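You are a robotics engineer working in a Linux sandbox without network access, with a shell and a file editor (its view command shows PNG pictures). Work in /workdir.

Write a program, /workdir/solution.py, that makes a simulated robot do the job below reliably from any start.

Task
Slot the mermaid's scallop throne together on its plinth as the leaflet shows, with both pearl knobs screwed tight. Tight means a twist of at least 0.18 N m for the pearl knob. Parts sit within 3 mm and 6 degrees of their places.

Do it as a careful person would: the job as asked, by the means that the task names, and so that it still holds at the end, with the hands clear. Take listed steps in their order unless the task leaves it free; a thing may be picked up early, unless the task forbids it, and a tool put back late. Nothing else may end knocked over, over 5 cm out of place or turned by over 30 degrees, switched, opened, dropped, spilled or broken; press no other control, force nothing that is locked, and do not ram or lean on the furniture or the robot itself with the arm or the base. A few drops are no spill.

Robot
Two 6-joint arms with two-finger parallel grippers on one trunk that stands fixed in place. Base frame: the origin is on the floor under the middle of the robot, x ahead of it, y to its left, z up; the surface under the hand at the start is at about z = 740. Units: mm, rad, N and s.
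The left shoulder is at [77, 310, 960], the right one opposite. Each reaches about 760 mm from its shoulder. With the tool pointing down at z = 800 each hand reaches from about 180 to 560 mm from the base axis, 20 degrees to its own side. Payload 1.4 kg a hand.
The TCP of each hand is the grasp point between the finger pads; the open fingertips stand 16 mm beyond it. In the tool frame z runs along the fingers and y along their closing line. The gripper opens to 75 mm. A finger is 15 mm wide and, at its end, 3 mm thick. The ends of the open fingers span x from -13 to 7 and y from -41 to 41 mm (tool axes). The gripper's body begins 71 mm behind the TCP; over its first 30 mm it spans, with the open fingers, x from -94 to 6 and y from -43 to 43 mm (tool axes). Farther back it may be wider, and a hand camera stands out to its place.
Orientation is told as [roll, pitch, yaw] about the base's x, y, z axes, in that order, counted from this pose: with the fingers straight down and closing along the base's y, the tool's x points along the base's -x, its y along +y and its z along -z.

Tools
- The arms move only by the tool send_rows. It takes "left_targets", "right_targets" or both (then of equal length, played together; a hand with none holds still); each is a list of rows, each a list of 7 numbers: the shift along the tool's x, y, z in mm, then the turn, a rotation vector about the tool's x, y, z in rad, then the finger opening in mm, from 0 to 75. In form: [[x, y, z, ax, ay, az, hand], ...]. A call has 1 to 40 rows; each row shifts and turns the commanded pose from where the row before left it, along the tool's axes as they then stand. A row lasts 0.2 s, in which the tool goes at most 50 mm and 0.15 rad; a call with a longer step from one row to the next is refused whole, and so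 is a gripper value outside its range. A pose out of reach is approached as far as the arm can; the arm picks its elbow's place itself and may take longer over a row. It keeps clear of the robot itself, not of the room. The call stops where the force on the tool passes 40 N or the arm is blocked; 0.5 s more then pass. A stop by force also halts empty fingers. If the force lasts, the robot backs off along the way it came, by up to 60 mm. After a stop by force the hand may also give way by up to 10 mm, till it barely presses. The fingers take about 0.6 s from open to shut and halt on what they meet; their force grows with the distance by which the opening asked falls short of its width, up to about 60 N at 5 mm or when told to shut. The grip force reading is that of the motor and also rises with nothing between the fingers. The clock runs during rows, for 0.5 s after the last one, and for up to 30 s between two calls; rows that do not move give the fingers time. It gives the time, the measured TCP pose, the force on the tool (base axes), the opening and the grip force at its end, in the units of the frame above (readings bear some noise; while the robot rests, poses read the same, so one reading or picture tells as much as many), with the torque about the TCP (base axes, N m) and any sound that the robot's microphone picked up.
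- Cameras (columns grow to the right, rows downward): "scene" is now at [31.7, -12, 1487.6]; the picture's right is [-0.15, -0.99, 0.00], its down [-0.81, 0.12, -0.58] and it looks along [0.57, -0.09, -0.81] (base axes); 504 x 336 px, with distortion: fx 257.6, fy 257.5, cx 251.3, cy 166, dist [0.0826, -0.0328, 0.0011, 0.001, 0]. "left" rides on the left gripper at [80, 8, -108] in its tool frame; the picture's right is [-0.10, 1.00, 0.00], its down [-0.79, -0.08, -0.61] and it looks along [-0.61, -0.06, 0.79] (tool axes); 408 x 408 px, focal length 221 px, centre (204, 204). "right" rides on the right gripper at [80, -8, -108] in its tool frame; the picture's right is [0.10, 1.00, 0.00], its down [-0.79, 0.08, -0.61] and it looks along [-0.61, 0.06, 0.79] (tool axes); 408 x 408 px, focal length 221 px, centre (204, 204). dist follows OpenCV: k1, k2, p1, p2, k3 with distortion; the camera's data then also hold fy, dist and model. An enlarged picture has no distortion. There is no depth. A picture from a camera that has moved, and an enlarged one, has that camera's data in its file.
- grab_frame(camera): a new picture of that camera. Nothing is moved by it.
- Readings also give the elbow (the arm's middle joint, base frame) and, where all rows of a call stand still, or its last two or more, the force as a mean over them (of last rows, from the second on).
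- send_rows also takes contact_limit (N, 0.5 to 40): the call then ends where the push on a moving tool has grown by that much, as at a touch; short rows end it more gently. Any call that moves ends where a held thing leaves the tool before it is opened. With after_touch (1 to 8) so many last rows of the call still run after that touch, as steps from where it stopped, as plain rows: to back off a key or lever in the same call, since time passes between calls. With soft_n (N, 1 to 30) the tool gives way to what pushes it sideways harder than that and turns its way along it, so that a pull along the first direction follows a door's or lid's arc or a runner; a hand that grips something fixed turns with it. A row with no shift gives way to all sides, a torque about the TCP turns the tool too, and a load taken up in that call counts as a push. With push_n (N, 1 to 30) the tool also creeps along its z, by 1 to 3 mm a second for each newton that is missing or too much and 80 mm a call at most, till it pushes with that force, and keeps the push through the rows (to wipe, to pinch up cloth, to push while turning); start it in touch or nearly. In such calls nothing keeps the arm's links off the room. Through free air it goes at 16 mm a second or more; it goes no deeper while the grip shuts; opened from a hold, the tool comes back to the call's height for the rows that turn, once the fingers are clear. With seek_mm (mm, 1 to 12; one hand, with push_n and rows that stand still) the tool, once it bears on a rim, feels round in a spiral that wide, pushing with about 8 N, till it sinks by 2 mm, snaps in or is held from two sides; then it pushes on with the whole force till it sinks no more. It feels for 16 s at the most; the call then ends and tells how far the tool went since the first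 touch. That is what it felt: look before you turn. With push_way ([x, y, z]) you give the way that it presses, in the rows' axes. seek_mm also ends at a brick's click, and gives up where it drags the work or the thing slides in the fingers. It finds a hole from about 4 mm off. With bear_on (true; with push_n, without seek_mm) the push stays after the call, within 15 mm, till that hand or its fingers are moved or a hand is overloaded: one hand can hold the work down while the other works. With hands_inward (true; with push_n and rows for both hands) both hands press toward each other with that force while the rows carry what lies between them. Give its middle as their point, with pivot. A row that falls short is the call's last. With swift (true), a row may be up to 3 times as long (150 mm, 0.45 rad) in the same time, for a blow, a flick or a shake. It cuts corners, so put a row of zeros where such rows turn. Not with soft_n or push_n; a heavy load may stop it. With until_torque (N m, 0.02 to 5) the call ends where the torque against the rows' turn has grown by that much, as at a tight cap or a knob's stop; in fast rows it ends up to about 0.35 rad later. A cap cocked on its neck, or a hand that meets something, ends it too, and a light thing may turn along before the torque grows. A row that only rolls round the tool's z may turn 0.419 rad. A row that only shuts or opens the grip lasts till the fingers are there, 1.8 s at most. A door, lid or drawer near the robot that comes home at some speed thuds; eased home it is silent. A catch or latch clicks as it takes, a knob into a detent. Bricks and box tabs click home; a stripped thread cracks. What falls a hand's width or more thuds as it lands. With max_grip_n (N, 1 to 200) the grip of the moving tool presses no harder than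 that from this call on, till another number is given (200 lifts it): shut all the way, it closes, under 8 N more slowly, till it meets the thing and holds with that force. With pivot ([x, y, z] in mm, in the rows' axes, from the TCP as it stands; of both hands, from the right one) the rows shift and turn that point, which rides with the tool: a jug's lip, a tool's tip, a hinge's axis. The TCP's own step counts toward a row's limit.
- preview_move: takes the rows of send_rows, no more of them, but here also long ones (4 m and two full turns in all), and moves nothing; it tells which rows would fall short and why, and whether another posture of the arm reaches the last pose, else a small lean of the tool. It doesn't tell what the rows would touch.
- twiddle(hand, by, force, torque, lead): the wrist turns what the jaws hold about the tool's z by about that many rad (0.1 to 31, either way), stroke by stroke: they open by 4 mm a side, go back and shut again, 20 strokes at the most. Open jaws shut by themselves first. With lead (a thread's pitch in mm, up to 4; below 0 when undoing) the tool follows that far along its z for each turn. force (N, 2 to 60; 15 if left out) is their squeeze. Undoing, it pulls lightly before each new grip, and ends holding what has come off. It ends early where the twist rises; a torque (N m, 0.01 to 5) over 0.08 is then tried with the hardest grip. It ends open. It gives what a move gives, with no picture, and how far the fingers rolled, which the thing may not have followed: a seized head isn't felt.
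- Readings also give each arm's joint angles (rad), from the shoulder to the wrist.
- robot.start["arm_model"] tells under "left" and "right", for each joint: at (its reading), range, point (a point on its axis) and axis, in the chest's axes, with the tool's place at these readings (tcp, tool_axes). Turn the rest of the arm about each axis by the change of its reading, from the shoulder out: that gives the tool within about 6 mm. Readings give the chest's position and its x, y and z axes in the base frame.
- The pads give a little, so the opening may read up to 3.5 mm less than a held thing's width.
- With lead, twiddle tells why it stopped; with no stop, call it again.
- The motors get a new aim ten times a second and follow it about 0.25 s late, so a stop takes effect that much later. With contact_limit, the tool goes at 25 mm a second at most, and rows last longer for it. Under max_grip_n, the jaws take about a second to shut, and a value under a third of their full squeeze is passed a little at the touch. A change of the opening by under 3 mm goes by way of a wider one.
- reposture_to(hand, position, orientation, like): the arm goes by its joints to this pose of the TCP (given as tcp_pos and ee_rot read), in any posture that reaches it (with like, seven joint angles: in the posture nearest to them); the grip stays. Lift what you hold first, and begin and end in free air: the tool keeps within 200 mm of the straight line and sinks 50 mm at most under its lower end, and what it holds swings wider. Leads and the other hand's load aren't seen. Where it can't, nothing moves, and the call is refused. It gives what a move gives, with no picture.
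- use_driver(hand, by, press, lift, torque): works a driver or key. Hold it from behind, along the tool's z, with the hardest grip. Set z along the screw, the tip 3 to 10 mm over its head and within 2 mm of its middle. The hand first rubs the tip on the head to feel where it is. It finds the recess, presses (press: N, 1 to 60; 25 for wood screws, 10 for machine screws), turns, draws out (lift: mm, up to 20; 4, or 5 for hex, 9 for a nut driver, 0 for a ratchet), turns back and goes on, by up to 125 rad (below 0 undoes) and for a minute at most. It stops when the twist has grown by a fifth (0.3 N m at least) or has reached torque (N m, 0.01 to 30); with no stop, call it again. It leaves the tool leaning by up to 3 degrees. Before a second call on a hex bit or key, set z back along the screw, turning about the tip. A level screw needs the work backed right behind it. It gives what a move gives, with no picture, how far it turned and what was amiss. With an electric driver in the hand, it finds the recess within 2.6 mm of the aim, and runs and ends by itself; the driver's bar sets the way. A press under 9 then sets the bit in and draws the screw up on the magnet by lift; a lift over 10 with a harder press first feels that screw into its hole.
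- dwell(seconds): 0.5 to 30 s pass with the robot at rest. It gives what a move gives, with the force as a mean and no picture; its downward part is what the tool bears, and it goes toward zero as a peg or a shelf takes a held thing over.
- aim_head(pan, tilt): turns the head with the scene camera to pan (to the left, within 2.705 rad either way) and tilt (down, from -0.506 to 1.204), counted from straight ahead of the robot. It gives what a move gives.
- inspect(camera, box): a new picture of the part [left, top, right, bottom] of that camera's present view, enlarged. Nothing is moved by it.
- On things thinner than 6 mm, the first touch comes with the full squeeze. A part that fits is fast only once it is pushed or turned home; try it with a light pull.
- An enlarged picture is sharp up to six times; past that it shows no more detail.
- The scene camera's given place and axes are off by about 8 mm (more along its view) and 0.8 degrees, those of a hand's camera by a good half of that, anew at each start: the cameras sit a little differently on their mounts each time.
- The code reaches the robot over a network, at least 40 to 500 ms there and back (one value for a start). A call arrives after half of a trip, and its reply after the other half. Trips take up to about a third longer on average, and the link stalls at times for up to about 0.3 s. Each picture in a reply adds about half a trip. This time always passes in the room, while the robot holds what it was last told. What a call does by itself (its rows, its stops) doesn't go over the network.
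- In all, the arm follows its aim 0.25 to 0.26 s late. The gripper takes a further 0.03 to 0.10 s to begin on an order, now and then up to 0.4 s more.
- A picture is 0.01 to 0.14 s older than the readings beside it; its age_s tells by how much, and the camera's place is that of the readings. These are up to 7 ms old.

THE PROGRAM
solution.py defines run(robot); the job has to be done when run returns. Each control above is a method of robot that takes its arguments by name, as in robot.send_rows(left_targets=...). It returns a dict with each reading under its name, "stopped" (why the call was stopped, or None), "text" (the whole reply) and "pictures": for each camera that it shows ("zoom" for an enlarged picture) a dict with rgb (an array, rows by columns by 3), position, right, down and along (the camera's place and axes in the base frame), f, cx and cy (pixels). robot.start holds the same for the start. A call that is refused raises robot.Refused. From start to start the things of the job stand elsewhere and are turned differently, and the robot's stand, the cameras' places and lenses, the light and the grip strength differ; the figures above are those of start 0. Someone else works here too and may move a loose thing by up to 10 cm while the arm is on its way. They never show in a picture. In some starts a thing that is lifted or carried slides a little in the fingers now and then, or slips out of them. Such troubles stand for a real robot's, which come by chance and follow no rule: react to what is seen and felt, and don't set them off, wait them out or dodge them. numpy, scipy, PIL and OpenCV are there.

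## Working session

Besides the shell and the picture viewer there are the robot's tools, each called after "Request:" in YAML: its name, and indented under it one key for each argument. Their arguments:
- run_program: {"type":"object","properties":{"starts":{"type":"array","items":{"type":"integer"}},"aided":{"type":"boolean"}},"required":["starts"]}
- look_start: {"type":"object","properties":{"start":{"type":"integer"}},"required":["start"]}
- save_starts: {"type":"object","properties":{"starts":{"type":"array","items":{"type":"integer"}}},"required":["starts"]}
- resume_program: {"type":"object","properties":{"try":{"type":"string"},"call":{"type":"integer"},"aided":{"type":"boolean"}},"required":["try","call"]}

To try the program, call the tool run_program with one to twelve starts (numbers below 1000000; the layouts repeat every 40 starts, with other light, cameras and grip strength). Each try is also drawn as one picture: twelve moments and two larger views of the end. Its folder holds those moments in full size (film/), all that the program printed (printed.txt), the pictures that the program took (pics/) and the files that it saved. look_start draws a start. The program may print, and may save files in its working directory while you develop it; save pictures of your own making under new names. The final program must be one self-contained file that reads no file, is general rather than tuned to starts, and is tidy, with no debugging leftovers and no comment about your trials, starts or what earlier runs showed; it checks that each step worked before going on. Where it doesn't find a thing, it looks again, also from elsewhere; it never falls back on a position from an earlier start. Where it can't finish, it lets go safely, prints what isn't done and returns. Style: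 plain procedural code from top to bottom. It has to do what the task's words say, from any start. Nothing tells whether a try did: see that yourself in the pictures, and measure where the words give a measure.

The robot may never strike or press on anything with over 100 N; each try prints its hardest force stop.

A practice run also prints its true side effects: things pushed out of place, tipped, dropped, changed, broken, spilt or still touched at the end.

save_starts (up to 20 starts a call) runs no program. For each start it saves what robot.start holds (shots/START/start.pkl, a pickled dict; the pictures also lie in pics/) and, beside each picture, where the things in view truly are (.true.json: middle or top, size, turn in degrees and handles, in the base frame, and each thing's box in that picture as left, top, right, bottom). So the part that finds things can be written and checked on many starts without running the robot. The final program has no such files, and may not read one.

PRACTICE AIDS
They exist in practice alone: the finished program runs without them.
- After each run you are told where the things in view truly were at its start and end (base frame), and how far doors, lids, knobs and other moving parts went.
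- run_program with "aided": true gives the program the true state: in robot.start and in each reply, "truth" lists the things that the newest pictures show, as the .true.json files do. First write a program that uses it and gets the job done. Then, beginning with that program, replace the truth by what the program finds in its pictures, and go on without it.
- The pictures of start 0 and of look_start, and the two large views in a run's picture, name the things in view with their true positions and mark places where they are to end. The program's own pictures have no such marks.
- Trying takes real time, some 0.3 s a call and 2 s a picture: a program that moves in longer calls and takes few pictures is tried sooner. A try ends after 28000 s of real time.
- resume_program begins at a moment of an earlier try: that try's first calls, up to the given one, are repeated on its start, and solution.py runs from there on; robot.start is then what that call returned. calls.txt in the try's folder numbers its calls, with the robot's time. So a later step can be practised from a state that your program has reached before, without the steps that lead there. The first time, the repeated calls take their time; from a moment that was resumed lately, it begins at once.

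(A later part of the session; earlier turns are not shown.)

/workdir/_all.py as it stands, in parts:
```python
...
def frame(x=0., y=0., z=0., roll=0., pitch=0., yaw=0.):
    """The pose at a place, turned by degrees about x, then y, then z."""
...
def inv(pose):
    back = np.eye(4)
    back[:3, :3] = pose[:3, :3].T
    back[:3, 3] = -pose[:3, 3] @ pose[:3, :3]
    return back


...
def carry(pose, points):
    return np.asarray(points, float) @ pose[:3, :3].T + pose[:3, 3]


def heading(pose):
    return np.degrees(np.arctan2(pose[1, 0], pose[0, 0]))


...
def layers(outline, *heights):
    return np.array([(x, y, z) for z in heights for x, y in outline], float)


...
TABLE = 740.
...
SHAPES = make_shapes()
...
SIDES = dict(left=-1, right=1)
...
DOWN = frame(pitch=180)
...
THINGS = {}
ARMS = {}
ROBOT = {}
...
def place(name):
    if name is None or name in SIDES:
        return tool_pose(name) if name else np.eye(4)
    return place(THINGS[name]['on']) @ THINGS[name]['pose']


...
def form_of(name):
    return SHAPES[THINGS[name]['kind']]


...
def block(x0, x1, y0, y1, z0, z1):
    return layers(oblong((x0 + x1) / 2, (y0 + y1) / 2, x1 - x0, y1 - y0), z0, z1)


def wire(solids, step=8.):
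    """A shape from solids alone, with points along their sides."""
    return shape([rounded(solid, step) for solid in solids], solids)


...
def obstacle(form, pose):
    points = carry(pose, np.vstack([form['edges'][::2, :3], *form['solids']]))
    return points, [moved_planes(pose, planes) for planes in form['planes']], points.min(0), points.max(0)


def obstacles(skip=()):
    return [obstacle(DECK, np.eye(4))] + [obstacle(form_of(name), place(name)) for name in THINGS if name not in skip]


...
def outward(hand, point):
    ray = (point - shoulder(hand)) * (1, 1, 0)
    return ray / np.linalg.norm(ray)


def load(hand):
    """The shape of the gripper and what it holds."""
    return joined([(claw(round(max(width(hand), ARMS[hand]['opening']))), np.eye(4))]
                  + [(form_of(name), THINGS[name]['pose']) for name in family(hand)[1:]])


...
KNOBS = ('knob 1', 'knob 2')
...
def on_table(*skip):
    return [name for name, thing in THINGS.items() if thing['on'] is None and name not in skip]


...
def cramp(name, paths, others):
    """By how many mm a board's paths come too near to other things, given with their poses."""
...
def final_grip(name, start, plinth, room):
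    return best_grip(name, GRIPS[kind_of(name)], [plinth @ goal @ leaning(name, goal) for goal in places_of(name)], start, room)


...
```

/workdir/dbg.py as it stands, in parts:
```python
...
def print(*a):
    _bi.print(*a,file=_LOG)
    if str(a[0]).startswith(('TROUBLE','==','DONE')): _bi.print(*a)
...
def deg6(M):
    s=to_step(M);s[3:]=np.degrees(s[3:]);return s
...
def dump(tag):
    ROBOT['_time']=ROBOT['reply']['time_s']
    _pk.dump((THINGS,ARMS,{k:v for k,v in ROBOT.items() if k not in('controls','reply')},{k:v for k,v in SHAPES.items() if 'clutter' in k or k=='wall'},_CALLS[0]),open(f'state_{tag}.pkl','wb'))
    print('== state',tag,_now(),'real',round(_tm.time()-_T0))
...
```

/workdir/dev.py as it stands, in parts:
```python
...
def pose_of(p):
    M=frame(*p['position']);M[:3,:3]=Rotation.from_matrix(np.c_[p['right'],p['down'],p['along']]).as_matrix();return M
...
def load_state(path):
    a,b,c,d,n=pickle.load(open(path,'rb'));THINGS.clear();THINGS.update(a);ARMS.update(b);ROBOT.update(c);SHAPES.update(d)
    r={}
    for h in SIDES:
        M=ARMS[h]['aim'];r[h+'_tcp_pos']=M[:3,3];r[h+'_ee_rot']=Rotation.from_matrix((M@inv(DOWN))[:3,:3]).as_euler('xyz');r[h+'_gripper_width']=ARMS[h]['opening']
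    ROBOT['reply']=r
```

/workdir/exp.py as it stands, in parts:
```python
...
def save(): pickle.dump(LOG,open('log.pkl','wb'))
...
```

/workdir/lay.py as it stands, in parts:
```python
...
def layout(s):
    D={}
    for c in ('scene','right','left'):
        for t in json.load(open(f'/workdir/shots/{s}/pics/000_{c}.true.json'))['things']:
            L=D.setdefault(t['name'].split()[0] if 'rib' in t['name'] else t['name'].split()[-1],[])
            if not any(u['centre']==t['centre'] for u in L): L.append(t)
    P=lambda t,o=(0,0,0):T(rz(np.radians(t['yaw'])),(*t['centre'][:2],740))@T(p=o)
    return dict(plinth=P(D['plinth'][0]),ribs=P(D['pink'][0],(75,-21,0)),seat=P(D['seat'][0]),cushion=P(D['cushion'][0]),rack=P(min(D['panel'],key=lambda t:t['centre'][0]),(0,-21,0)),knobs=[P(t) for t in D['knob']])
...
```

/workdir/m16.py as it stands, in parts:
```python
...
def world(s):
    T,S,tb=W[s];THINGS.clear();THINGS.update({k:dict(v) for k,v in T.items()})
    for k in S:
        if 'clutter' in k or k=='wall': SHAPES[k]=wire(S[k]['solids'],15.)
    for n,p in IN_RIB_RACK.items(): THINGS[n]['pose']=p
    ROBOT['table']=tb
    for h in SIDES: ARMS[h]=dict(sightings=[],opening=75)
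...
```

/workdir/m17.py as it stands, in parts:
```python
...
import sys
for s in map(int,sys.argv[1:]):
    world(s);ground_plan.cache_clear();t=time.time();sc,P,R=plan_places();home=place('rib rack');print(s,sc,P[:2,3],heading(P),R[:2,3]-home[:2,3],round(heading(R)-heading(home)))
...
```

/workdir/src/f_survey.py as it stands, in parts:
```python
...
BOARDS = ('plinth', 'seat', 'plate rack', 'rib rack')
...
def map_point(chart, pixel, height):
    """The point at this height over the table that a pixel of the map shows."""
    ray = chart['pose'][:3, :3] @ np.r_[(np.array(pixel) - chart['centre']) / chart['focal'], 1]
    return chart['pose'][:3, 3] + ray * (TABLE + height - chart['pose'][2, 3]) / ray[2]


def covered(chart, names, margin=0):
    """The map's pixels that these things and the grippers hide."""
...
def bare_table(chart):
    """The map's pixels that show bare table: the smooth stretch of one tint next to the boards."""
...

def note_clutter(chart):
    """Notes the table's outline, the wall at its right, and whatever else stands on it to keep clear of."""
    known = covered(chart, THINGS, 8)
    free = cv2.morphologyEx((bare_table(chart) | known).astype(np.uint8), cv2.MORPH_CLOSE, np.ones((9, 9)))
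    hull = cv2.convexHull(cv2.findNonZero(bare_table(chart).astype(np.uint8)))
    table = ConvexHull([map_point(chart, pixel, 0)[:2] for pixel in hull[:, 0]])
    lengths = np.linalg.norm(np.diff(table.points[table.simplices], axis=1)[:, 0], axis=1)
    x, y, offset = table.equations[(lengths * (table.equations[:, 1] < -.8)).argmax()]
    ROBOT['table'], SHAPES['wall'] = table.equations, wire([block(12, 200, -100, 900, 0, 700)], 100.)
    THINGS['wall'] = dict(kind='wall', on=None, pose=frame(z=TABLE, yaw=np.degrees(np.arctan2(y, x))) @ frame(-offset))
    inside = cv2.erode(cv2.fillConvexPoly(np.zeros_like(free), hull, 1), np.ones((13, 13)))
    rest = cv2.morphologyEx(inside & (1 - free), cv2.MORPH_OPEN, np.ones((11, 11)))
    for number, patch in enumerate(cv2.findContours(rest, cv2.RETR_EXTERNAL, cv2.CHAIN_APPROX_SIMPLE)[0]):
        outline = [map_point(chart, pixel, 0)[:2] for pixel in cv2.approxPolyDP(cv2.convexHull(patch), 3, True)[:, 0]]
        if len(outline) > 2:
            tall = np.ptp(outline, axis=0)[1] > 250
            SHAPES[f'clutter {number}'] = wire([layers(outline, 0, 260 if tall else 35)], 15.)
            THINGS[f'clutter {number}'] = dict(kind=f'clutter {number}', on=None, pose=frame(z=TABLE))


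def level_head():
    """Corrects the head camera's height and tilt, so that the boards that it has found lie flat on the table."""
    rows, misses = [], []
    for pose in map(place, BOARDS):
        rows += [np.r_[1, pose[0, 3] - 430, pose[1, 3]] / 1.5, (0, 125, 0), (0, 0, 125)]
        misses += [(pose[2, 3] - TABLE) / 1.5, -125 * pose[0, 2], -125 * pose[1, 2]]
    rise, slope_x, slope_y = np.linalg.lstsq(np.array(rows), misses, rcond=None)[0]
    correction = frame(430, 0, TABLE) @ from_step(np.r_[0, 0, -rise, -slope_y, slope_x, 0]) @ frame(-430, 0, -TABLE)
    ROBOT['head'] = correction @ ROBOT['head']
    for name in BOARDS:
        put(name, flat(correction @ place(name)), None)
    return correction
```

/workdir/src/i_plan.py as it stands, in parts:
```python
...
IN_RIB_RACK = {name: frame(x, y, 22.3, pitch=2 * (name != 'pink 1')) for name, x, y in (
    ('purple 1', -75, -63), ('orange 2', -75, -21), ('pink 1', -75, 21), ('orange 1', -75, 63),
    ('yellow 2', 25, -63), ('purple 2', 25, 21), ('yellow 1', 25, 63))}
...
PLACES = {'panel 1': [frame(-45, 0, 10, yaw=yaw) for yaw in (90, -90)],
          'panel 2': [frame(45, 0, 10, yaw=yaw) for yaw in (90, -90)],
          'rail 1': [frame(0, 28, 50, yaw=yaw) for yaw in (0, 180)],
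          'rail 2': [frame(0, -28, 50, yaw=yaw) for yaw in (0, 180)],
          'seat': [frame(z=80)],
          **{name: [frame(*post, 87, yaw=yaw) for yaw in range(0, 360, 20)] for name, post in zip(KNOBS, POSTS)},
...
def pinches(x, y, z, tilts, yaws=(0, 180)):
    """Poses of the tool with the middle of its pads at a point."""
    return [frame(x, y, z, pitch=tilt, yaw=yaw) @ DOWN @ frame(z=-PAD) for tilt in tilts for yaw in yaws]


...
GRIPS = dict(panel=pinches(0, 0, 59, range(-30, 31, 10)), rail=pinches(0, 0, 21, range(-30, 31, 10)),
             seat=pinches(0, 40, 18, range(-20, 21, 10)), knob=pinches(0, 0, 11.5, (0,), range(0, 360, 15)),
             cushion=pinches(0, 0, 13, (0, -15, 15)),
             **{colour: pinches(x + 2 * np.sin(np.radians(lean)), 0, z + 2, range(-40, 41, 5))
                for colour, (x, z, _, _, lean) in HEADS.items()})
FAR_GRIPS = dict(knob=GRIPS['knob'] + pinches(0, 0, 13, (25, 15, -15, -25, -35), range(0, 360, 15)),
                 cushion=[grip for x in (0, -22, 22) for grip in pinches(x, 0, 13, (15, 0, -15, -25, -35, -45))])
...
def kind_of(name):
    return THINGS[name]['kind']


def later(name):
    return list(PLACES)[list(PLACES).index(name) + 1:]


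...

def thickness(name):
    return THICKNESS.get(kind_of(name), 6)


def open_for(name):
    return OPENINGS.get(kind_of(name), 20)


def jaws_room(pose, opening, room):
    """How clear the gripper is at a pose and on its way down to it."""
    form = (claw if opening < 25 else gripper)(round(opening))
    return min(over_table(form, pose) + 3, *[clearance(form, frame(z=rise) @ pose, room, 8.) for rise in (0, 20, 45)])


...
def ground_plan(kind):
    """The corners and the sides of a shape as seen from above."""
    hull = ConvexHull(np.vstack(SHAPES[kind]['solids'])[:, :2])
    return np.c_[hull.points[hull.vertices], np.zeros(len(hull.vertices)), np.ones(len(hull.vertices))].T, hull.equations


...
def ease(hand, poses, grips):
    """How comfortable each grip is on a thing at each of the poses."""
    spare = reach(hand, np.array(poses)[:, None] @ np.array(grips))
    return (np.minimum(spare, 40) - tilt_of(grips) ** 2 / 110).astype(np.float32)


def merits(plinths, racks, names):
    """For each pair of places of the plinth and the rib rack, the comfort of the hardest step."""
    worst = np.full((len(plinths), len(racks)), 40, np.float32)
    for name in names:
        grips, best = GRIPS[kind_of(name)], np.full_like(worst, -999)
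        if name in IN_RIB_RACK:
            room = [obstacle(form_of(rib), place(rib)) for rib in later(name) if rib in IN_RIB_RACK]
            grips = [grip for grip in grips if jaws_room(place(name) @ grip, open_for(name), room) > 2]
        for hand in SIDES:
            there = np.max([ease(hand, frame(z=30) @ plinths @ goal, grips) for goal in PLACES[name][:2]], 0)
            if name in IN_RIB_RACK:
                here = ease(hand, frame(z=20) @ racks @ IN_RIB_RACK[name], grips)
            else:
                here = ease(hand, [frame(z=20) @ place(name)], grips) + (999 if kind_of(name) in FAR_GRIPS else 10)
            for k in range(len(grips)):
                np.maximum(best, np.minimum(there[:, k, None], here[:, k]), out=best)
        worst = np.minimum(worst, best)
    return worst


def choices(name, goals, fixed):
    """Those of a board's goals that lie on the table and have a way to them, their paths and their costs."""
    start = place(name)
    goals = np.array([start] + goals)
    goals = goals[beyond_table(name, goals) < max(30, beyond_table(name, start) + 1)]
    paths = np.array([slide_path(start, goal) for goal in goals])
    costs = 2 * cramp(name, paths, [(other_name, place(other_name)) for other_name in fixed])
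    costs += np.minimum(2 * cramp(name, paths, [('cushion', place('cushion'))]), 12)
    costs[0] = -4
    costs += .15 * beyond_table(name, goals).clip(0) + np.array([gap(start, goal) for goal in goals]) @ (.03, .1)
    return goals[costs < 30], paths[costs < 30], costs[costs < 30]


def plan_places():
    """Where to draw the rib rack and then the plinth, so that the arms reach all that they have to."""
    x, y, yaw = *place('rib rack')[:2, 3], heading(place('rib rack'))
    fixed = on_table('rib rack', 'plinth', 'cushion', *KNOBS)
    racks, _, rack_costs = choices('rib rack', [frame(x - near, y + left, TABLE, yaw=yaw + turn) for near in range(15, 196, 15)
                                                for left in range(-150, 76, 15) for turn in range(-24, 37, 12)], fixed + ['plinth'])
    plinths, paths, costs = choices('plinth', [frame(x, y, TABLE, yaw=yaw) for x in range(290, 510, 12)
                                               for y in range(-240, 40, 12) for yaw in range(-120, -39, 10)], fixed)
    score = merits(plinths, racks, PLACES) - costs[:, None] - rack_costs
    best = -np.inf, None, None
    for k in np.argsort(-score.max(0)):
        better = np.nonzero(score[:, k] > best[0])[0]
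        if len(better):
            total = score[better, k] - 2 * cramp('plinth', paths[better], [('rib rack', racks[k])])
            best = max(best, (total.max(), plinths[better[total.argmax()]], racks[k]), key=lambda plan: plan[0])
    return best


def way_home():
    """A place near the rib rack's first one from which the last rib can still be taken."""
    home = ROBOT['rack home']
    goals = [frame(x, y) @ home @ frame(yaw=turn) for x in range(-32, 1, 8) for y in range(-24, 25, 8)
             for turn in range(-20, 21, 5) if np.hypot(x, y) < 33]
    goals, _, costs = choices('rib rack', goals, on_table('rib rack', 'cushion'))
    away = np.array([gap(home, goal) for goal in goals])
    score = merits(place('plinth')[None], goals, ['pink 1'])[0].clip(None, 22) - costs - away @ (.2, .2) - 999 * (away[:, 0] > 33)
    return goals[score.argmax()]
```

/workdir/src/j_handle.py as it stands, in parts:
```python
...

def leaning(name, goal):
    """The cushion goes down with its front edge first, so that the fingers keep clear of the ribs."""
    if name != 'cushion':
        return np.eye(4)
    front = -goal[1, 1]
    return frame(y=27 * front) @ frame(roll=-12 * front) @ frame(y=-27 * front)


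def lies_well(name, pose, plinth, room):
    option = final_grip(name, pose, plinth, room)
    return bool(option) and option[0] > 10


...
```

View /workdir/runs/029_start17/film.png

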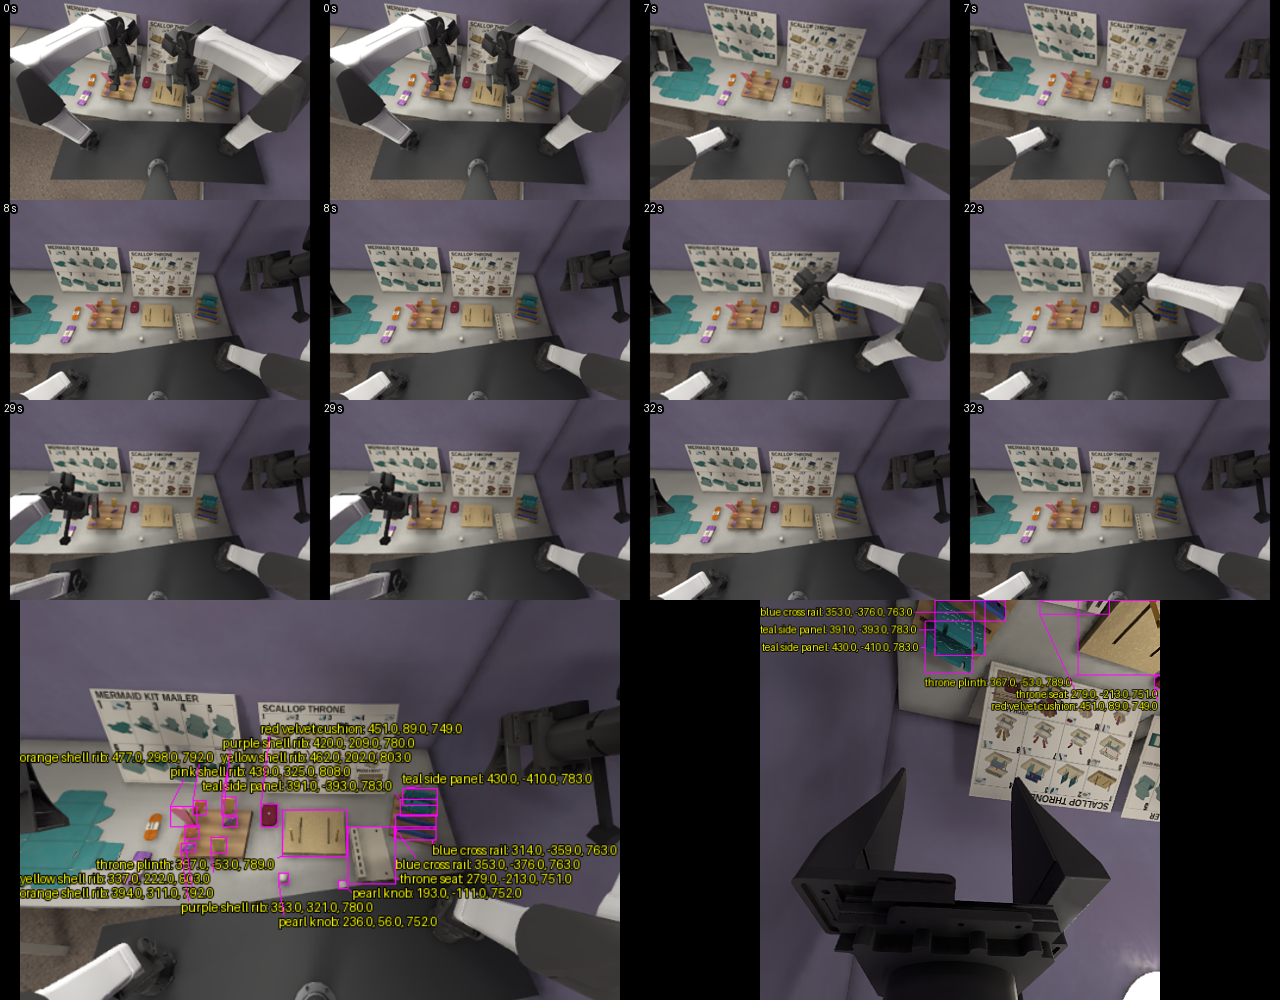

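```bash
cd /workdir; grep -l leaflet shots/*/pics/*.true.json | head; python3 - <<'E' | head -70
from m16 import *
import json,glob
for f in glob.glob('shots/*/pics/*.true.json'):
    for t in json.load(open(f))['things']:
        if 'leaflet' in t['name']: print(f,t)
world(1);L=lay.layout(1);off=(place('plinth')-L['plinth'])[:2,3]
F=frame(716,-147,0,yaw=-99)
for n in THINGS:
    if 'clutter' in n:
        P=form_of(n)['solids'][0];Q=carry(inv(F),P[P[:,2]==0]-np.r_[off,0])[:,:2]
        print(P[:,2].max(),Q.round().astype(int).tolist())
E
```

```text
35.0 [[-510, -312], [-496, -322], [-489, -364], [-493, -408], [-507, -427], [-550, -426], [-560, -396], [-555, -317]]
35.0 [[-642, -290], [-594, -294], [-589, -327], [-594, -370], [-629, -373]]
35.0 [[-518, -188], [-511, -197], [-500, -264], [-508, -286], [-534, -294], [-544, -291], [-554, -272], [-562, -205], [-552, -187]]
260.0 [[-265, 2], [-259, -60], [-268, -70], [-555, -80], [-557, -65]]
260.0 [[252, 90], [247, 39], [214, -89], [203, -96], [164, -104], [-167, -105], [-212, -100], [-235, 19]]
```

```bash
cd /workdir; ls runs/029_start17/pics | head -30; python3 - <<'E' | head
from dev import *
import glob
f=sorted(glob.glob('runs/029_start17/pics/*scene.png'))[-1];print(f)
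im=np.array(Image.open(f).convert('RGB'))[50:200,170:400]
Image.fromarray(cv2.resize(im,None,fx=5,fy=5,interpolation=cv2.INTER_CUBIC)).save('v/a.png')
E
```

```text
000_left.json
000_left.png
000_right.json
000_right.png
000_scene.json
000_scene.png
005_scene.json
005_scene.png
006_zoom.json
006_zoom.png
007_zoom.json
007_zoom.png
008_zoom.json
008_zoom.png
011_zoom.json
011_zoom.png
015_zoom.json
015_zoom.png
runs/029_start17/pics/005_scene.png
```

View /workdir/v/a.png

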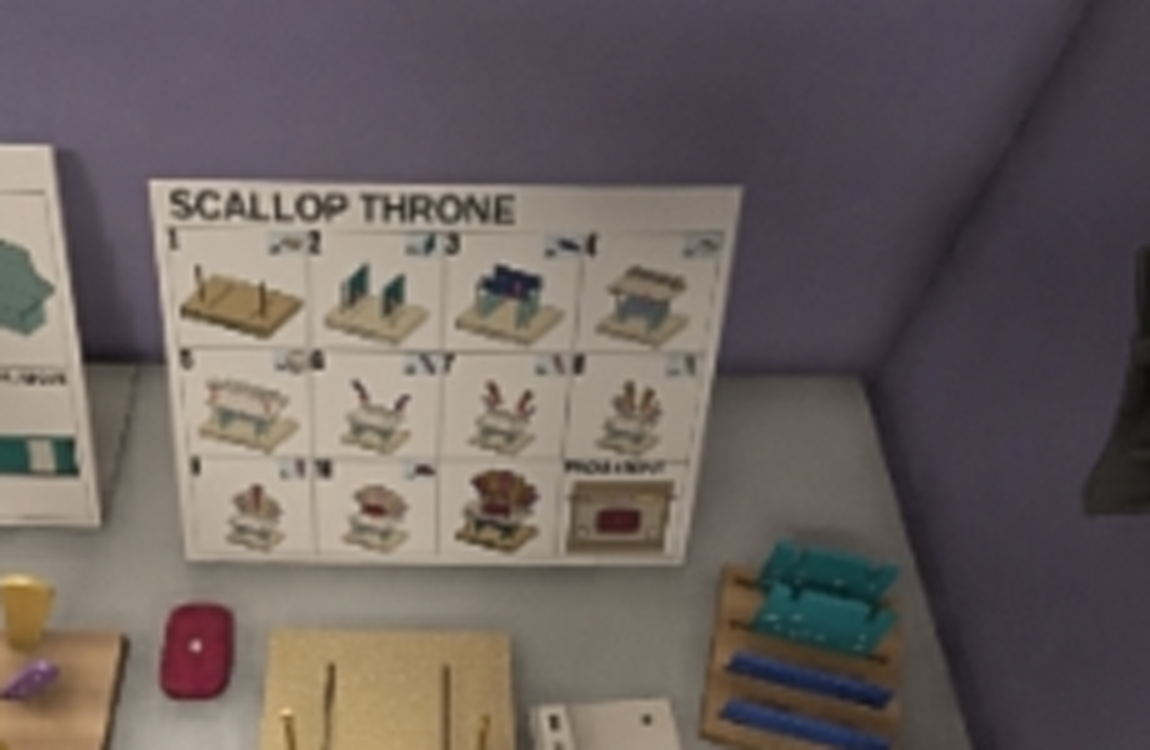

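```bash
cd /workdir; python3 - <<'E' | head
from dev import *
import json
load_state('runs/029_start17/state_setup.pkl');j=json.load(open('runs/029_start17/pics/005_scene.json'));print({k:j[k] for k in j if k not in('position','right','down','along')})
K=np.array([[j['f'],0,j['cx']],[0,j.get('fy',j['f']),j['cy']],[0,0,1]]);H=ROBOT['head']
def ray(u,v):
    p=cv2.undistortPoints(np.array([[[170+u/5,50+v/5]]]),K,np.array(j['dist']))[0,0];return H[:3,:3]@np.r_[p,1]
def at(r,z): return H[:3,3]+r*(z-H[2,3])/r[2]
a,b=at(ray(186,562),741),at(ray(684,565),741);print(a,b,np.linalg.norm(a-b))
for z in(940,980,1006,1030):
    c,d=at(ray(150,180),z),at(ray(744,186),z);print(z,c-a,d-b,np.linalg.norm(c-d))
E
```

```text
{'f': 208.7, 'cx': 251.3, 'cy': 166.0, 'fy': 208.6, 'dist': [0.0826, -0.0328, 0.0011, 0.001, 0], 'model': 'radial', 'age_s': 0.033}
[543.61 101.48 741.  ] [ 482.14 -318.25  741.  ] 424.2118847289759
940 [236.01 -13.59 199.  ] [227.46 -66.03 199.  ] 477.3367067498164
980 [181.14 -20.03 239.  ] [177.73 -37.85 239.  ] 442.33274508168387
1006 [145.48 -24.22 265.  ] [145.4  -19.53 265.  ] 419.5801699973978
1030 [112.56 -28.09 289.  ] [115.56  -2.62 289.  ] 398.5777929965182
```

```bash
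cd /workdir; python3 - <<'E'
p='src/f_survey.py';s=open(p).read()
old=s[s.index('def note_clutter(chart):'):s.index('def level_head')]
new='''def longest_side(outline, way):
    """The pose on an outline's longest side that faces about this way, with its x pointing outward."""
    hull = ConvexHull(outline)
    lengths = np.linalg.norm(np.diff(hull.points[hull.simplices], axis=1)[:, 0], axis=1)
    x, y, offset = hull.equations[(lengths * (hull.equations[:, :2] @ way > .8)).argmax()]
    return frame(z=TABLE, yaw=np.degrees(np.arctan2(y, x))) @ frame(-offset)


def note_fixture(name, solid, pose, step):
    SHAPES[name], THINGS[name] = wire([solid], step), dict(kind=name, on=None, pose=pose)


def note_clutter(chart):
    """Notes the table's outline, the wall at its right, and whatever else stands on it to keep clear of."""
    known = covered(chart, THINGS, 8)
    free = cv2.morphologyEx((bare_table(chart) | known).astype(np.uint8), cv2.MORPH_CLOSE, np.ones((9, 9)))
    hull = cv2.convexHull(cv2.findNonZero(bare_table(chart).astype(np.uint8)))
    table = [map_point(chart, pixel, 0)[:2] for pixel in hull[:, 0]]
    ROBOT['table'] = ConvexHull(table).equations
    note_fixture('wall', block(12, 200, -100, 900, 0, 700), longest_side(table, (0, -1)), 100.)
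    inside = cv2.erode(cv2.fillConvexPoly(np.zeros_like(free), hull, 1), np.ones((13, 13)))
    rest = cv2.morphologyEx(inside & (1 - free), cv2.MORPH_OPEN, np.ones((11, 11)))
    for number, patch in enumerate(cv2.findContours(rest, cv2.RETR_EXTERNAL, cv2.CHAIN_APPROX_SIMPLE)[0]):
        outline = [map_point(chart, pixel, 0)[:2] for pixel in cv2.approxPolyDP(cv2.convexHull(patch), 3, True)[:, 0]]
        if len(outline) > 2 and np.ptp(outline, axis=0)[1] > 250:
            pose = longest_side(outline, (-1, 0))
            corners = carry(inv(pose), layers(outline, TABLE))
            foot = corners[corners[:, 0] > -25, 1]
            leaflet = [block(-200, front, foot.min(), foot.max(), z, z) for front, z in ((0, 0), (-125, 270))]
            note_fixture(f'leaflet {number}', np.vstack(leaflet), pose, 15.)
        elif len(outline) > 2:
            note_fixture(f'clutter {number}', layers(outline, 0, 35), frame(z=TABLE), 15.)


'''
open(p,'w').write(s.replace(old,new))

p='src/i_plan.py';s=open(p).read()
old=s[s.index('def merits(plinths'):s.index('def choices(')]
new='''def merits(plinths, racks, names):
    """For each pair of places of the plinth and the rib rack, the comfort of the steps, mainly of the hardest."""
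    steps = []
    for name in names:
        grips, best = GRIPS[kind_of(name)], np.full((len(plinths), len(racks)), -999, np.float32)
        if name in IN_RIB_RACK:
            room = [obstacle(form_of(rib), place(rib)) for rib in later(name) if rib in IN_RIB_RACK]
        else:
            room = obstacles([*BOARDS, *PLACES])
        if kind_of(name) not in FAR_GRIPS:
            grips = [grip for grip in grips if jaws_room(place(name) @ grip, open_for(name), room) > 2] or grips
        for hand in SIDES:
            there = np.max([ease(hand, frame(z=30) @ plinths @ goal @ leaning(name, goal), grips)
                            for goal in PLACES[name][:2]], 0)
            if name in IN_RIB_RACK:
                here = ease(hand, frame(z=20) @ racks @ IN_RIB_RACK[name], grips)
            else:
                here = ease(hand, [frame(z=20) @ place(name)], grips) + (999 if kind_of(name) in FAR_GRIPS else 10)
            for k in range(len(grips)):
                np.maximum(best, np.minimum(there[:, k, None], here[:, k]), out=best)
        steps.append(best)
    return np.min(steps, 0) + np.mean(steps, 0) - 40


'''
s=s.replace(old,new)
s=s.replace("score = merits(place('plinth')[None], goals, ['pink 1'])[0].clip(None, 22) - costs","score = merits(place('plinth')[None], goals, ['pink 1'])[0].clip(None, 4) / 2 - costs")
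j=open('src/j_handle.py').read()
lean=j[j.index('def leaning(name, goal):'):j.index('def lies_well')]
open('src/j_handle.py','w').write(j.replace(lean,''))
s=s.replace("def thickness(name):",lean+"def thickness(name):")
open(p,'w').write(s)
s=open('dbg.py').read()
s=s.replace("if 'clutter' in k or k=='wall'","if k.startswith(('clutter','wall','leaflet'))")
open('dbg.py','w').write(s)
E
cat > m22.py <<'E'
"""rebuild worlds with clutter from charts"""
from dev import *
import lay
W=pickle.load(open('worlds.pkl','rb'));C=pickle.load(open('charts.pkl','rb'));N={}
for s in range(20):
    if s>=10:
        d=f'runs/029_start{s}';load_state(d+'/state_setup.pkl');v=pickle.load(open(d+'/chart.pkl','rb'));A={h:dict(ARMS[h],lens=None) for h in SIDES}
        v['pose'][:3,3]=ROBOT['head'][:3,3];o=pickle.load(open(d+'/chart.pkl','rb'))
        import json
        j=json.load(open(d+'/pics/005_scene.json'));v['pose']=ROBOT['head']@inv(pose_of(j))@o['pose']
    else:
        THINGS.clear();v,B=C[s];THINGS.update({k:dict(t) for k,t in W[s][0].items()})
        for n in B: THINGS[n]['pose']=B[n]
        ROBOT['head']=frame();v['pose']=level_head()@v['pose'];A={h:dict(sightings=[],opening=75) for h in SIDES}
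    ARMS.clear()
    for n in [n for n in THINGS if n.startswith(('clutter','wall','leaflet'))]: del THINGS[n]
    for n,p in IN_RIB_RACK.items(): THINGS[n]['pose']=p
    note_clutter(v)
    F=[k for k in THINGS if k.startswith(('clutter','wall','leaflet'))]
    print(s,[(place(k)[:2,3].round(),round(heading(place(k))),np.ptp(SHAPES[k]['solids'][0][:,1]).round()) for k in F if 'leaflet' in k])
    N[s]=({k:dict(t) for k,t in THINGS.items()},{k:SHAPES[k] for k in F},ROBOT['table'],A)
pickle.dump(N,open('worlds2.pkl','wb'))
E
python3 m22.py | head -30
cat > m16.py <<'E'
from dev import *
import dev,time,lay
W=pickle.load(open('worlds2.pkl','rb'))
def world(s):
    if isinstance(s,str) and '/' in s: load_state(s);ground_plan.cache_clear();return
    T,S,tb,A=W[int(s)];THINGS.clear();THINGS.update({k:dict(v) for k,v in T.items()});SHAPES.update(S);ARMS.update(A)
    ROBOT['table']=tb;ground_plan.cache_clear()
E
sed -i 's/for s in map(int,sys.argv\[1:\]):/for s in sys.argv[1:]:/' m17.py
(python3 m17.py 0 1 2 3 4 5 6 7 8 9 > p1.txt 2>&1 & python3 m17.py 10 11 12 13 14 15 16 17 18 19 > p2.txt 2>&1; wait); cat p1.txt p2.txt | grep -v "drag\|take\|home" | cut -c1-200 | head -120
```

```text
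0 [(array([ 625., -140.]), 167, np.float64(424.0)), (array([691., -86.]), 173, np.float64(352.0))]
1 [(array([669., -84.]), 173, np.float64(298.0)), (array([626., -96.]), 171, np.float64(426.0))]
2 [(array([662., -56.]), 175, np.float64(419.0))]
3 [(array([577., -98.]), 170, np.float64(351.0)), (array([554., -90.]), 171, np.float64(437.0))]
4 [(array([ 618., -156.]), 166, np.float64(430.0)), (array([ 662., -112.]), 170, np.float64(355.0))]
5 [(array([ 661., -100.]), 171, np.float64(433.0)), (array([708., -69.]), 174, np.float64(272.0))]
6 [(array([ 586., -108.]), 170, np.float64(424.0)), (array([ 630., -102.]), 171, np.float64(435.0))]
7 [(array([655., -83.]), 173, np.float64(275.0)), (array([ 584., -138.]), 167, np.float64(426.0))]
8 [(array([ 630., -106.]), 170, np.float64(426.0)), (array([664., -95.]), 172, np.float64(440.0))]
9 [(array([661., -97.]), 172, np.float64(302.0)), (array([629., -89.]), 172, np.float64(427.0))]
10 [(array([569., -97.]), 170, np.float64(332.0)), (array([549., -81.]), 172, np.float64(423.0))]
11 [(array([614., -73.]), 173, np.float64(426.0))]
12 [(array([620., -99.]), 171, np.float64(416.0))]
13 [(array([ 640., -101.]), 171, np.float64(417.0))]
14 [(array([ 649., -155.]), 167, np.float64(421.0))]
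15 [(array([ 665., -100.]), 171, np.float64(427.0))]
16 [(array([ 529., -151.]), 164, np.float64(423.0)), (array([582., -97.]), 171, np.float64(339.0))]
17 [(array([524., -96.]), 170, np.float64(297.0)), (array([508., -66.]), 173, np.float64(438.0))]
18 [(array([ 597., -120.]), 169, np.float64(417.0)), (array([636., -84.]), 172, np.float64(426.0))]
19 [(array([657., -91.]), 172, np.float64(437.0))]
0 -17.679661189548668 [386.   0.] -80.0 [-75.  30.] 0
   seat,14,r,20 purple 1,14,l,30 orange 1,15,l,30 9
1 8.69264443384628 [374. -24.] -40.0 [-75.   0.] 0
   cushion,15,r,0 16
2 -32.92006981664688 [ 398. -156.] -100.0 [-165.  -45.] 0
   seat,8,r,0 purple 2,NONE orange 1,-2,r,35 orange 2,NONE yellow 1,-10,r,15 yellow 2,NONE pink 1,NONE 15
3 21.28553899824167 [302.  12.] -50.0 [0. 0.] 0
   knob 2,16,r,0 16
4 4.347169726729145 [398. -36.] -40.0 [-90.   0.] 0
    15
5 -2.531432665444591 [398. -36.] -40.0 [-105.    0.] 0
   cushion,10,r,15 15
6 10.704671789039239 [338. -24.] -40.0 [-45.  45.] 0
    17
7 12.796346315110789 [362.   0.] -40.0 [-60.   0.] 0
    15
8 11.294600980197249 [ 338. -180.] -90.0 [-60.   0.] -24
   pink 1,12,r,40 cushion,14,r,15 14
9 -2.9499296269389688 [386. -24.] -70.0 [-45.  15.] 12
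   panel 2,NONE yellow 2,16,l,10 9
10 28.650670060063717 [314.  24.] -40.0 [0. 0.] 0
    13
11 6.324111875228712 [362.  12.] -40.0 [-90.  30.] 0
    10
12 11.229634172727213 [362.  12.] -70.0 [-45.  15.] 0
    11
13 -9.433817022344284 [398. -24.] -80.0 [-60. -15.] 0
   panel 2,10,r,10 seat,18,r,10 orange 1,18,l,35 11
14 0.11897835116564393 [398. -48.] -40.0 [-90.  15.] 0
    13
15 -0.3916929624900374 [398. -36.] -40.0 [-75.  30.] 12
   yellow 1,17,l,30 14
16 25.279836370475955 [314.  24.] -40.0 [0. 0.] 0
    16
17 23.028529276750177 [290.  12.] -59.99999999999999 [0. 0.] 0
    19
18 17.306900024419058 [ 338. -120.] -70.0 [-60.   0.] -24
    16
19 -5.418787383561805 [398. -24.] -70.0 [-90.  30.] 0
   purple 1,17,l,35 12
```

```bash
cd /workdir; python3 - <<'E' | head -40
from m16 import *
for s in range(20):
    world(s);L=lay.layout(s)
    print(s,'off',(place('plinth')-L['plinth'])[:2,3].round(),*[f"{k} {L[k][:2,3].round()} {round(heading(L[k]))}" for k in('plinth','ribs','seat','rack')],[k[:2,3] for k in L['knobs']])
E
sed -n '/^2 /,/^3 /p' p1.txt | head -20
```

```text
0 off [-6. 13.] plinth [ 508. -123.] -102 ribs [548. 184.] -99 seat [ 426. -270.] -26 rack [ 421. -434.] -110 [array([422.,  21.]), array([ 319., -160.])]
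1 off [  6. -10.] plinth [ 476. -107.] -104 ribs [513. 219.] -99 seat [ 436. -265.] -9 rack [ 424. -404.] -89 [array([328.,  -7.]), array([400.,  29.])]
2 off [  4. -20.] plinth [ 522. -169.] -95 ribs [583. 148.] -99 seat [ 506. -336.] -9 rack [ 451. -475.] -110 [array([411.,  75.]), array([428., -35.])]
3 off [ 1. -6.] plinth [395. -82.] -99 ribs [446. 215.] -105 seat [ 368. -256.] -5 rack [ 374. -403.] -91 [array([ 221., -136.]), array([576., 116.])]
4 off [-13.   8.] plinth [ 507. -135.] -85 ribs [548. 184.] -99 seat [ 471. -300.] -9 rack [ 434. -443.] -88 [array([423.,  18.]), array([459.,  50.])]
5 off [2. 8.] plinth [ 504. -140.] -107 ribs [548. 184.] -99 seat [ 471. -300.] -9 rack [ 409. -440.] -116 [array([437.,  20.]), array([356.,  -2.])]
6 off [  5. -18.] plinth [ 431. -124.] -114 ribs [477. 184.] -99 seat [ 400. -300.] -9 rack [ 357. -445.] -103 [array([327.,  84.]), array([280., -42.])]
7 off [-4. -0.] plinth [455. -92.] -107 ribs [513. 219.] -99 seat [ 435. -265.] -9 rack [ 372. -411.] -108 [array([343.,   6.]), array([372., 130.])]
8 off [-12. -13.] plinth [ 469. -224.] -84 ribs [511.  77.] -117 seat [ 432. -393.] -8 rack [ 394. -531.] -98 [array([ 360., -115.]), array([ 310., -324.])]
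9 off [ 9. 11.] plinth [474. -89.] -99 ribs [513. 219.] -99 seat [ 419. -267.] -13 rack [ 495. -423.] -110 [array([ 311., -175.]), array([312.,  43.])]
10 off [-3.  1.] plinth [396. -95.] -89 ribs [442. 219.] -99 seat [ 358. -261.] 1 rack [ 431. -414.] -109 [array([251.,   0.]), array([305.,  75.])]
11 off [-3. -5.] plinth [474. -89.] -99 ribs [513. 219.] -99 seat [ 435. -265.] -9 rack [ 431. -414.] -101 [array([ 318., -166.]), array([347.,  50.])]
12 off [ 2. -0.] plinth [467. -82.] -102 ribs [513. 219.] -99 seat [ 411. -229.] -11 rack [ 480. -403.] -99 [array([314.,  43.]), array([304., -31.])]
13 off [21.  7.] plinth [460. -87.] -103 ribs [513. 219.] -99 seat [ 429. -249.] -23 rack [ 499. -436.] -91 [array([411.,  79.]), array([339., 148.])]
14 off [ -2. -14.] plinth [ 512. -143.] -101 ribs [548. 184.] -99 seat [ 471. -300.] -9 rack [ 409. -446.] -108 [array([426.,  72.]), array([362., -27.])]
15 off [ -2. -18.] plinth [ 480. -132.] -101 ribs [553. 179.] -103 seat [ 474. -294.] -4 rack [ 456. -446.] -105 [array([381., -18.]), array([447.,  46.])]
16 off [ 6. -1.] plinth [388. -87.] -101 ribs [442. 219.] -99 seat [ 333. -238.] -18 rack [ 313. -389.] -95 [array([298., 122.]), array([276.,  41.])]
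17 off [1. 6.] plinth [367. -53.] -99 ribs [407. 254.] -99 seat [ 279. -213.] -3 rack [ 372. -384.] -114 [array([236.,  56.]), array([ 193., -111.])]
18 off [ 6. -1.] plinth [ 432. -196.] -95 ribs [477. 113.] -99 seat [ 369. -348.] -6 rack [ 425. -522.] -106 [array([307., -34.]), array([ 262., -262.])]
19 off [-6. -5.] plinth [ 502. -134.] -113 ribs [548. 184.] -99 seat [ 464. -299.] -24 rack [ 472. -449.] -97 [array([386.,  17.]), array([380.,  93.])]
2 -32.92006981664688 [ 398. -156.] -100.0 [-165.  -45.] 0
   take right knob 1 0 -> [ 340. -340.] -60
   take right knob 2 0 -> [ 320. -420.] -60
   drag rib rack (28, 'left', 30)
   drag plinth (36, 'right', 0)
   dragged
   take right cushion 45 -> [ 560. -200.] -69
   home (np.float64(0.0), np.float64(14.999999999999998)) [0, 0]
   seat,8,r,0 purple 2,NONE orange 1,-2,r,35 orange 2,NONE yellow 1,-10,r,15 yellow 2,NONE pink 1,NONE 15
3 21.28553899824167 [302.  12.] -50.0 [0. 0.] 0
```

```bash
cd /workdir; python3 - <<'E'
p='src/i_plan.py';s=open(p).read()
s=s.replace("""             seat=pinches(0, 40, 18, range(-20, 21, 10)), knob=pinches(0, 0, 11.5, (0,), range(0, 360, 15)),
             cushion=pinches(0, 0, 13, (0, -15, 15)),""","""             seat=[grip for x in (0, -20, -40) for grip in pinches(x, 40, 18, range(-20, 21, 10))],
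             knob=pinches(0, 0, 11.5, (0,), range(0, 360, 15)), cushion=pinches(0, 0, 13, (0, -15, 15)),""")
open(p,'w').write(s)
E
cat > m23.py <<'E'
from m16 import *
import sys
for s in sys.argv[1:]:
    world(s);sc,P,R=plan_places();print(s,sc,P[:2,3],heading(P),R[:2,3]-place('rib rack')[:2,3],[(n,round((merits(P[None],R[None],[n])[0,0]+40)/2)) for n in PLACES])
    o=final_grip('seat',place('seat'),P,obstacles(['seat','plinth']));print(o[0],o[1],deg6(o[2]@inv(DOWN)))
E
python3 m23.py 2 0 19 13| head -30
```

```text
2 -32.845711830196684 [ 398. -156.] -100.0 [-165.  -45.] [('panel 1', 40), ('panel 2', 34), ('rail 1', 40), ('rail 2', 40), ('seat', 9), ('knob 1', 40), ('knob 2', 40), ('purple 1', 36), ('purple 2', -2), ('orange 1', 21), ('orange 2', 0), ('yellow 1', 32), ('yellow 2', -1), ('pink 1', 5), ('cushion', 40)]
8.802986517823095 right [-18.61  40.    25.88   0.    10.     0.  ]
0 -17.679661189548668 [386.   0.] -80.0 [-75.  30.] [('panel 1', 39), ('panel 2', 40), ('rail 1', 39), ('rail 2', 40), ('seat', 13), ('knob 1', 40), ('knob 2', 40), ('purple 1', 13), ('purple 2', 38), ('orange 1', 16), ('orange 2', 38), ('yellow 1', 25), ('yellow 2', 27), ('pink 1', 34), ('cushion', 40)]
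13.54108714930221 right [ 2.74 40.   25.52  0.   20.    0.  ]
19 -5.419168853288367 [398. -24.] -70.0 [-90.  30.] [('panel 1', 39), ('panel 2', 40), ('rail 1', 39), ('rail 2', 40), ('seat', 35), ('knob 1', 40), ('knob 2', 40), ('purple 1', 16), ('purple 2', 38), ('orange 1', 21), ('orange 2', 39), ('yellow 1', 29), ('yellow 2', 24), ('pink 1', 34), ('cushion', 40)]
34.81657530585015 right [ 1.39 40.   25.88  0.   10.    0.  ]
13 -9.431875341436081 [398. -24.] -80.0 [-60. -15.] [('panel 1', 39), ('panel 2', 19), ('rail 1', 40), ('rail 2', 40), ('seat', 21), ('knob 1', 40), ('knob 2', 40), ('purple 1', 19), ('purple 2', 36), ('orange 1', 20), ('orange 2', 38), ('yellow 1', 29), ('yellow 2', 21), ('pink 1', 32), ('cushion', 40)]
17.968325679416946 right [ 1.39 40.   25.88  0.   10.    0.  ]
```

```bash
cd /workdir; cat > m24.py <<'E'
from m16 import *
import sys
world(sys.argv[1])
x, y, yaw = *place('rib rack')[:2, 3], heading(place('rib rack'))
fixed = on_table('rib rack', 'plinth', 'cushion', *KNOBS)
racks, _, rc = choices('rib rack', [frame(x - near, y + left, TABLE, yaw=yaw + turn) for near in range(15, 196, 15) for left in range(-150, 76, 15) for turn in range(-24, 37, 12)], fixed + ['plinth'])
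plinths, paths, costs = choices('plinth', [frame(x, y, TABLE, yaw=yaw) for x in range(290, 510, 12) for y in range(-240, 40, 12) for yaw in range(-120, -9, 10)], fixed)
print(len(racks),len(plinths))
M={n:(merits(plinths,racks,[n])+40)/2 for n in PLACES}
A=np.array(list(M.values()));m=A.min(0)
cr=np.array([cramp('plinth',paths,[('rib rack',r)]) for r in racks]).T
for yw in range(-120,-9,10):
    k=np.nonzero([abs(heading(p)-yw)<1 for p in plinths])[0]
    if not len(k): continue
    t=m[k]-2*cr[k]-costs[k,None]-rc;i,j=np.unravel_index(t.argmax(),t.shape);i=k[i]
    print(yw,plinths[i][:2,3],racks[j][:2,3],round(heading(racks[j])),'merit',round(m[i,j]),'cost',round(costs[i]),round(rc[j]),'cr',round(cr[i,j]),[(n,round(M[n][i,j])) for n in M if M[n][i,j]<25])
print(ROBOT['table'])
E
python3 m24.py 2 | cut -c1-250 | head -30;python3 m24.py 0 | cut -c1-250 | head -13
```

```text
500 1520
-120 [ 434. -144.] [453.29  98.32] -87 merit -35 cost 6 8 cr 0 [('seat', -28), ('purple 2', -15), ('orange 1', -35), ('orange 2', -33), ('yellow 1', -1), ('yellow 2', -25), ('pink 1', -30)]
-110 [410. -96.] [498.29 128.32] -99 merit -23 cost 9 3 cr 0 [('seat', -23), ('purple 1', 19), ('purple 2', -18), ('orange 1', -22), ('orange 2', -19), ('yellow 1', -14), ('yellow 2', -20), ('pink 1', -16)]
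-100 [ 398. -156.] [423.29  83.32] -99 merit -2 cost 6 9 cr 0 [('seat', 9), ('purple 2', -2), ('orange 1', 21), ('orange 2', 0), ('yellow 2', -1), ('pink 1', 5)]
-90 [ 422. -144.] [438.29  83.32] -99 merit -9 cost 4 7 cr 0 [('seat', 25), ('purple 2', -3), ('orange 1', 9), ('orange 2', -9), ('yellow 1', 18), ('yellow 2', 5), ('pink 1', -5)]
-80 [ 422. -156.] [438.29  83.32] -99 merit -6 cost 8 7 cr 0 [('purple 1', 20), ('purple 2', 9), ('orange 1', -5), ('orange 2', -6), ('yellow 1', 5), ('yellow 2', 6), ('pink 1', -5)]
-70 [434. -60.] [483.29 173.32] -99 merit -19 cost 11 3 cr 0 [('purple 1', -19), ('orange 1', -14), ('yellow 1', 1), ('yellow 2', 5), ('pink 1', 13)]
-60 [446. -60.] [453.29 188.32] -99 merit -21 cost 11 8 cr 0 [('seat', 18), ('purple 1', -21), ('orange 1', -14), ('yellow 1', 5), ('yellow 2', 8), ('pink 1', 21)]
-50 [446. -48.] [468.29 188.32] -99 merit -7 cost 13 10 cr 0 [('seat', 11), ('purple 1', -7), ('orange 1', 1), ('yellow 1', 17), ('yellow 2', 13), ('pink 1', 23)]
-40 [446. -48.] [453.29 188.32] -99 merit 0 cost 14 8 cr 0 [('seat', 23), ('purple 1', 0), ('orange 1', 8), ('yellow 2', 14)]
-30 [446. -36.] [453.29 188.32] -99 merit 12 cost 15 8 cr 0 [('purple 1', 13), ('orange 1', 12), ('yellow 2', 18)]
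-20 [434. -48.] [438.29 173.32] -99 merit 20 cost 16 9 cr 0 [('purple 1', 20), ('orange 1', 23)]
-10 [422. -24.] [438.29 173.32] -99 merit 29 cost 19 9 cr 0 []
[[  -0.16   -0.99 -526.09]
 [  -1.      0.01  264.83]
 [   0.08    1.   -554.86]
 [   0.01    1.   -523.41]
 [  -0.19   -0.98 -517.61]
 [  -0.17   -0.98 -522.31]
 [   1.     -0.02 -766.02]
 [   1.     -0.04 -767.33]
 [  -0.99    0.17  350.12]
 [  -0.99    0.17  352.14]
 [   0.01   -1.   -661.54]
 [   0.89   -0.46 -951.32]
 [   0.99   -0.14 -823.06]
 [   0.98   -0.18 -840.2 ]]
461 1040
-120 [386. -12.] [509.89 196.47] -99 merit -21 cost 12 1 cr 0 [('seat', -20), ('purple 1', 25), ('purple 2', 3), ('orange 1', -13), ('orange 2', -12), ('yellow 1', -11), ('yellow 2', -21), ('pink 1', -13)]
-110 [398. -24.] [509.89 196.47] -99 merit -20 cost 9 1 cr 0 [('seat', -20), ('purple 1', 7), ('purple 2', 13), ('orange 1', -15), ('orange 2', 10), ('yellow 1', -11), ('yellow 2', 6), ('pink 1', 8)]
-100 [422. -48.] [464.89 196.47] -99 merit -12 cost 13 2 cr 0 [('seat', -12), ('purple 1', -9), ('orange 1', -11), ('yellow 1', -4), ('yellow 2', 17), ('pink 1', 5)]
-90 [410. -24.] [464.89 196.47] -99 merit 1 cost 16 2 cr 0 [('seat', 1), ('purple 1', 4), ('orange 1', 5), ('yellow 1', 12), ('yellow 2', 11), ('pink 1', 19)]
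-80 [386.   0.] [464.89 226.47] -99 merit 13 cost 20 2 cr 0 [('seat', 13), ('purple 1', 13), ('orange 1', 16), ('yellow 1', 25)]
-70 [434.   0.] [494.89 241.47] -87 merit 8 cost 19 3 cr 0 [('seat', 21), ('purple 1', 14), ('orange 1', 8), ('yellow 1', 9), ('yellow 2', 9), ('pink 1', 20)]
-60 [422.   0.] [479.89 241.47] -87 merit 12 cost 25 3 cr 0 [('seat', 12), ('purple 2', 25), ('orange 1', 19), ('yellow 1', 23), ('yellow 2', 14)]
-50 [422.   0.] [479.89 241.47] -99 merit 0 cost 28 2 cr 0 [('rail 1', 19), ('seat', 0), ('purple 1', 7), ('orange 1', 3), ('yellow 1', 15)]
-40 [446. -24.] [449.89 211.47] -99 merit 6 cost 29 3 cr 0 [('seat', 6), ('purple 1', 6), ('orange 1', 10), ('yellow 2', 23)]
-30 [446. -12.] [479.89 241.47] -87 merit 13 cost 27 3 cr 0 [('seat', 13), ('purple 2', 25), ('orange 1', 18), ('yellow 1', 23), ('yellow 2', 14)]
-20 [398.  24.] [449.89 226.47] -99 merit 30 cost 28 3 cr 0 []
-10 [398.  36.] [464.89 226.47] -99 merit 26 cost 26 2 cr 0 []
```

```bash
cd /workdir; python3 - <<'E'
p='src/i_plan.py';s=open(p).read()
s=s.replace("for yaw in range(-120, -39, 10)], fixed)","for yaw in range(-110, -9, 10)], fixed)")
s=s.replace("for y in range(-240, 40, 12)","for y in range(-240, 60, 12)").replace("for x in range(290, 510, 12)","for x in range(290, 480, 12)")
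s=s.replace("""seat=[grip for x in (0, -20, -40) for grip in pinches(x, 40, 18, range(-20, 21, 10))],
             knob""","""seat=pinches(0, 40, 18, range(-20, 21, 10)),
             knob""")
s=s.replace("return goals[costs < 30], paths[costs < 30], costs[costs < 30]","return goals[costs < 35], paths[costs < 35], costs[costs < 35]")
open(p,'w').write(s)
E
(python3 m17.py 0 1 2 3 4 5 6 7 8 9 > p1.txt 2>&1 & python3 m17.py 10 11 12 13 14 15 16 17 18 19 > p2.txt 2>&1; wait); cat p1.txt p2.txt | grep -v "dragged\|drag.*(3[0-9]\|take\|home.*(3[0-9]" | cut -c1-200 | head -120
```

```text
0 -7.015852997780362 [398.  24.] -10.0 [-90.  30.] 0
    6
1 15.376569063426414 [350.  24.] -10.0 [-75.  30.] 0
    9
2 -4.025984880662238 [422. -24.] -10.0 [-150.   45.] 0
   home (np.float64(28.8444102037119), np.float64(0.0)) [0, 0]
   pink 1,NONE 7
3 21.589719833548536 [302. -24.] -20.0 [0. 0.] 0
    11
4 14.64242830579351 [386. -36.] -10.0 [-90.   0.] 0
    9
5 9.987965698900313 [398. -24.] -10.0 [-105.    0.] 0
    8
6 16.38405991914375 [338. -48.] -10.0 [-45.  15.] 0
    11
7 18.718237193810264 [362.   0.] -10.0 [-60.  15.] 0
    9
8 11.294600980197249 [ 338. -180.] -90.0 [-60.   0.] -24
   pink 1,12,r,40 cushion,14,r,15 13
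9 -2.9499296269389688 [386. -24.] -70.0 [-45.  15.] 12
   panel 2,NONE yellow 2,16,l,10 10
10 28.04215724315672 [302.  48.] -20.0 [0. 0.] 0
    13
11 15.613078001755571 [362. -12.] -10.0 [-120.    0.] 0
    9
12 12.268595474919083 [374.  36.] -10.0 [-45.  30.] 0
    9
13 -9.18049823572319 [398. -24.] -80.0 [-60. -15.] 0
   panel 2,10,r,10 seat,18,r,10 orange 1,18,l,35 10
14 11.93935048369763 [398. -36.] -10.0 [-90.  15.] 0
    8
15 8.738383245901073 [398. -36.] -10.0 [-120.   15.] 12
    8
16 25.668805791862674 [314.  24.] -40.0 [0. 0.] 0
    13
17 23.206324686906427 [290.  12.] -59.99999999999999 [0. 0.] 0
    10
18 17.28542327881359 [ 338. -120.] -70.0 [-60.   0.] -24
    11
19 4.882087286284895 [398.   0.] -10.0 [-90.  30.] 0
    6
```

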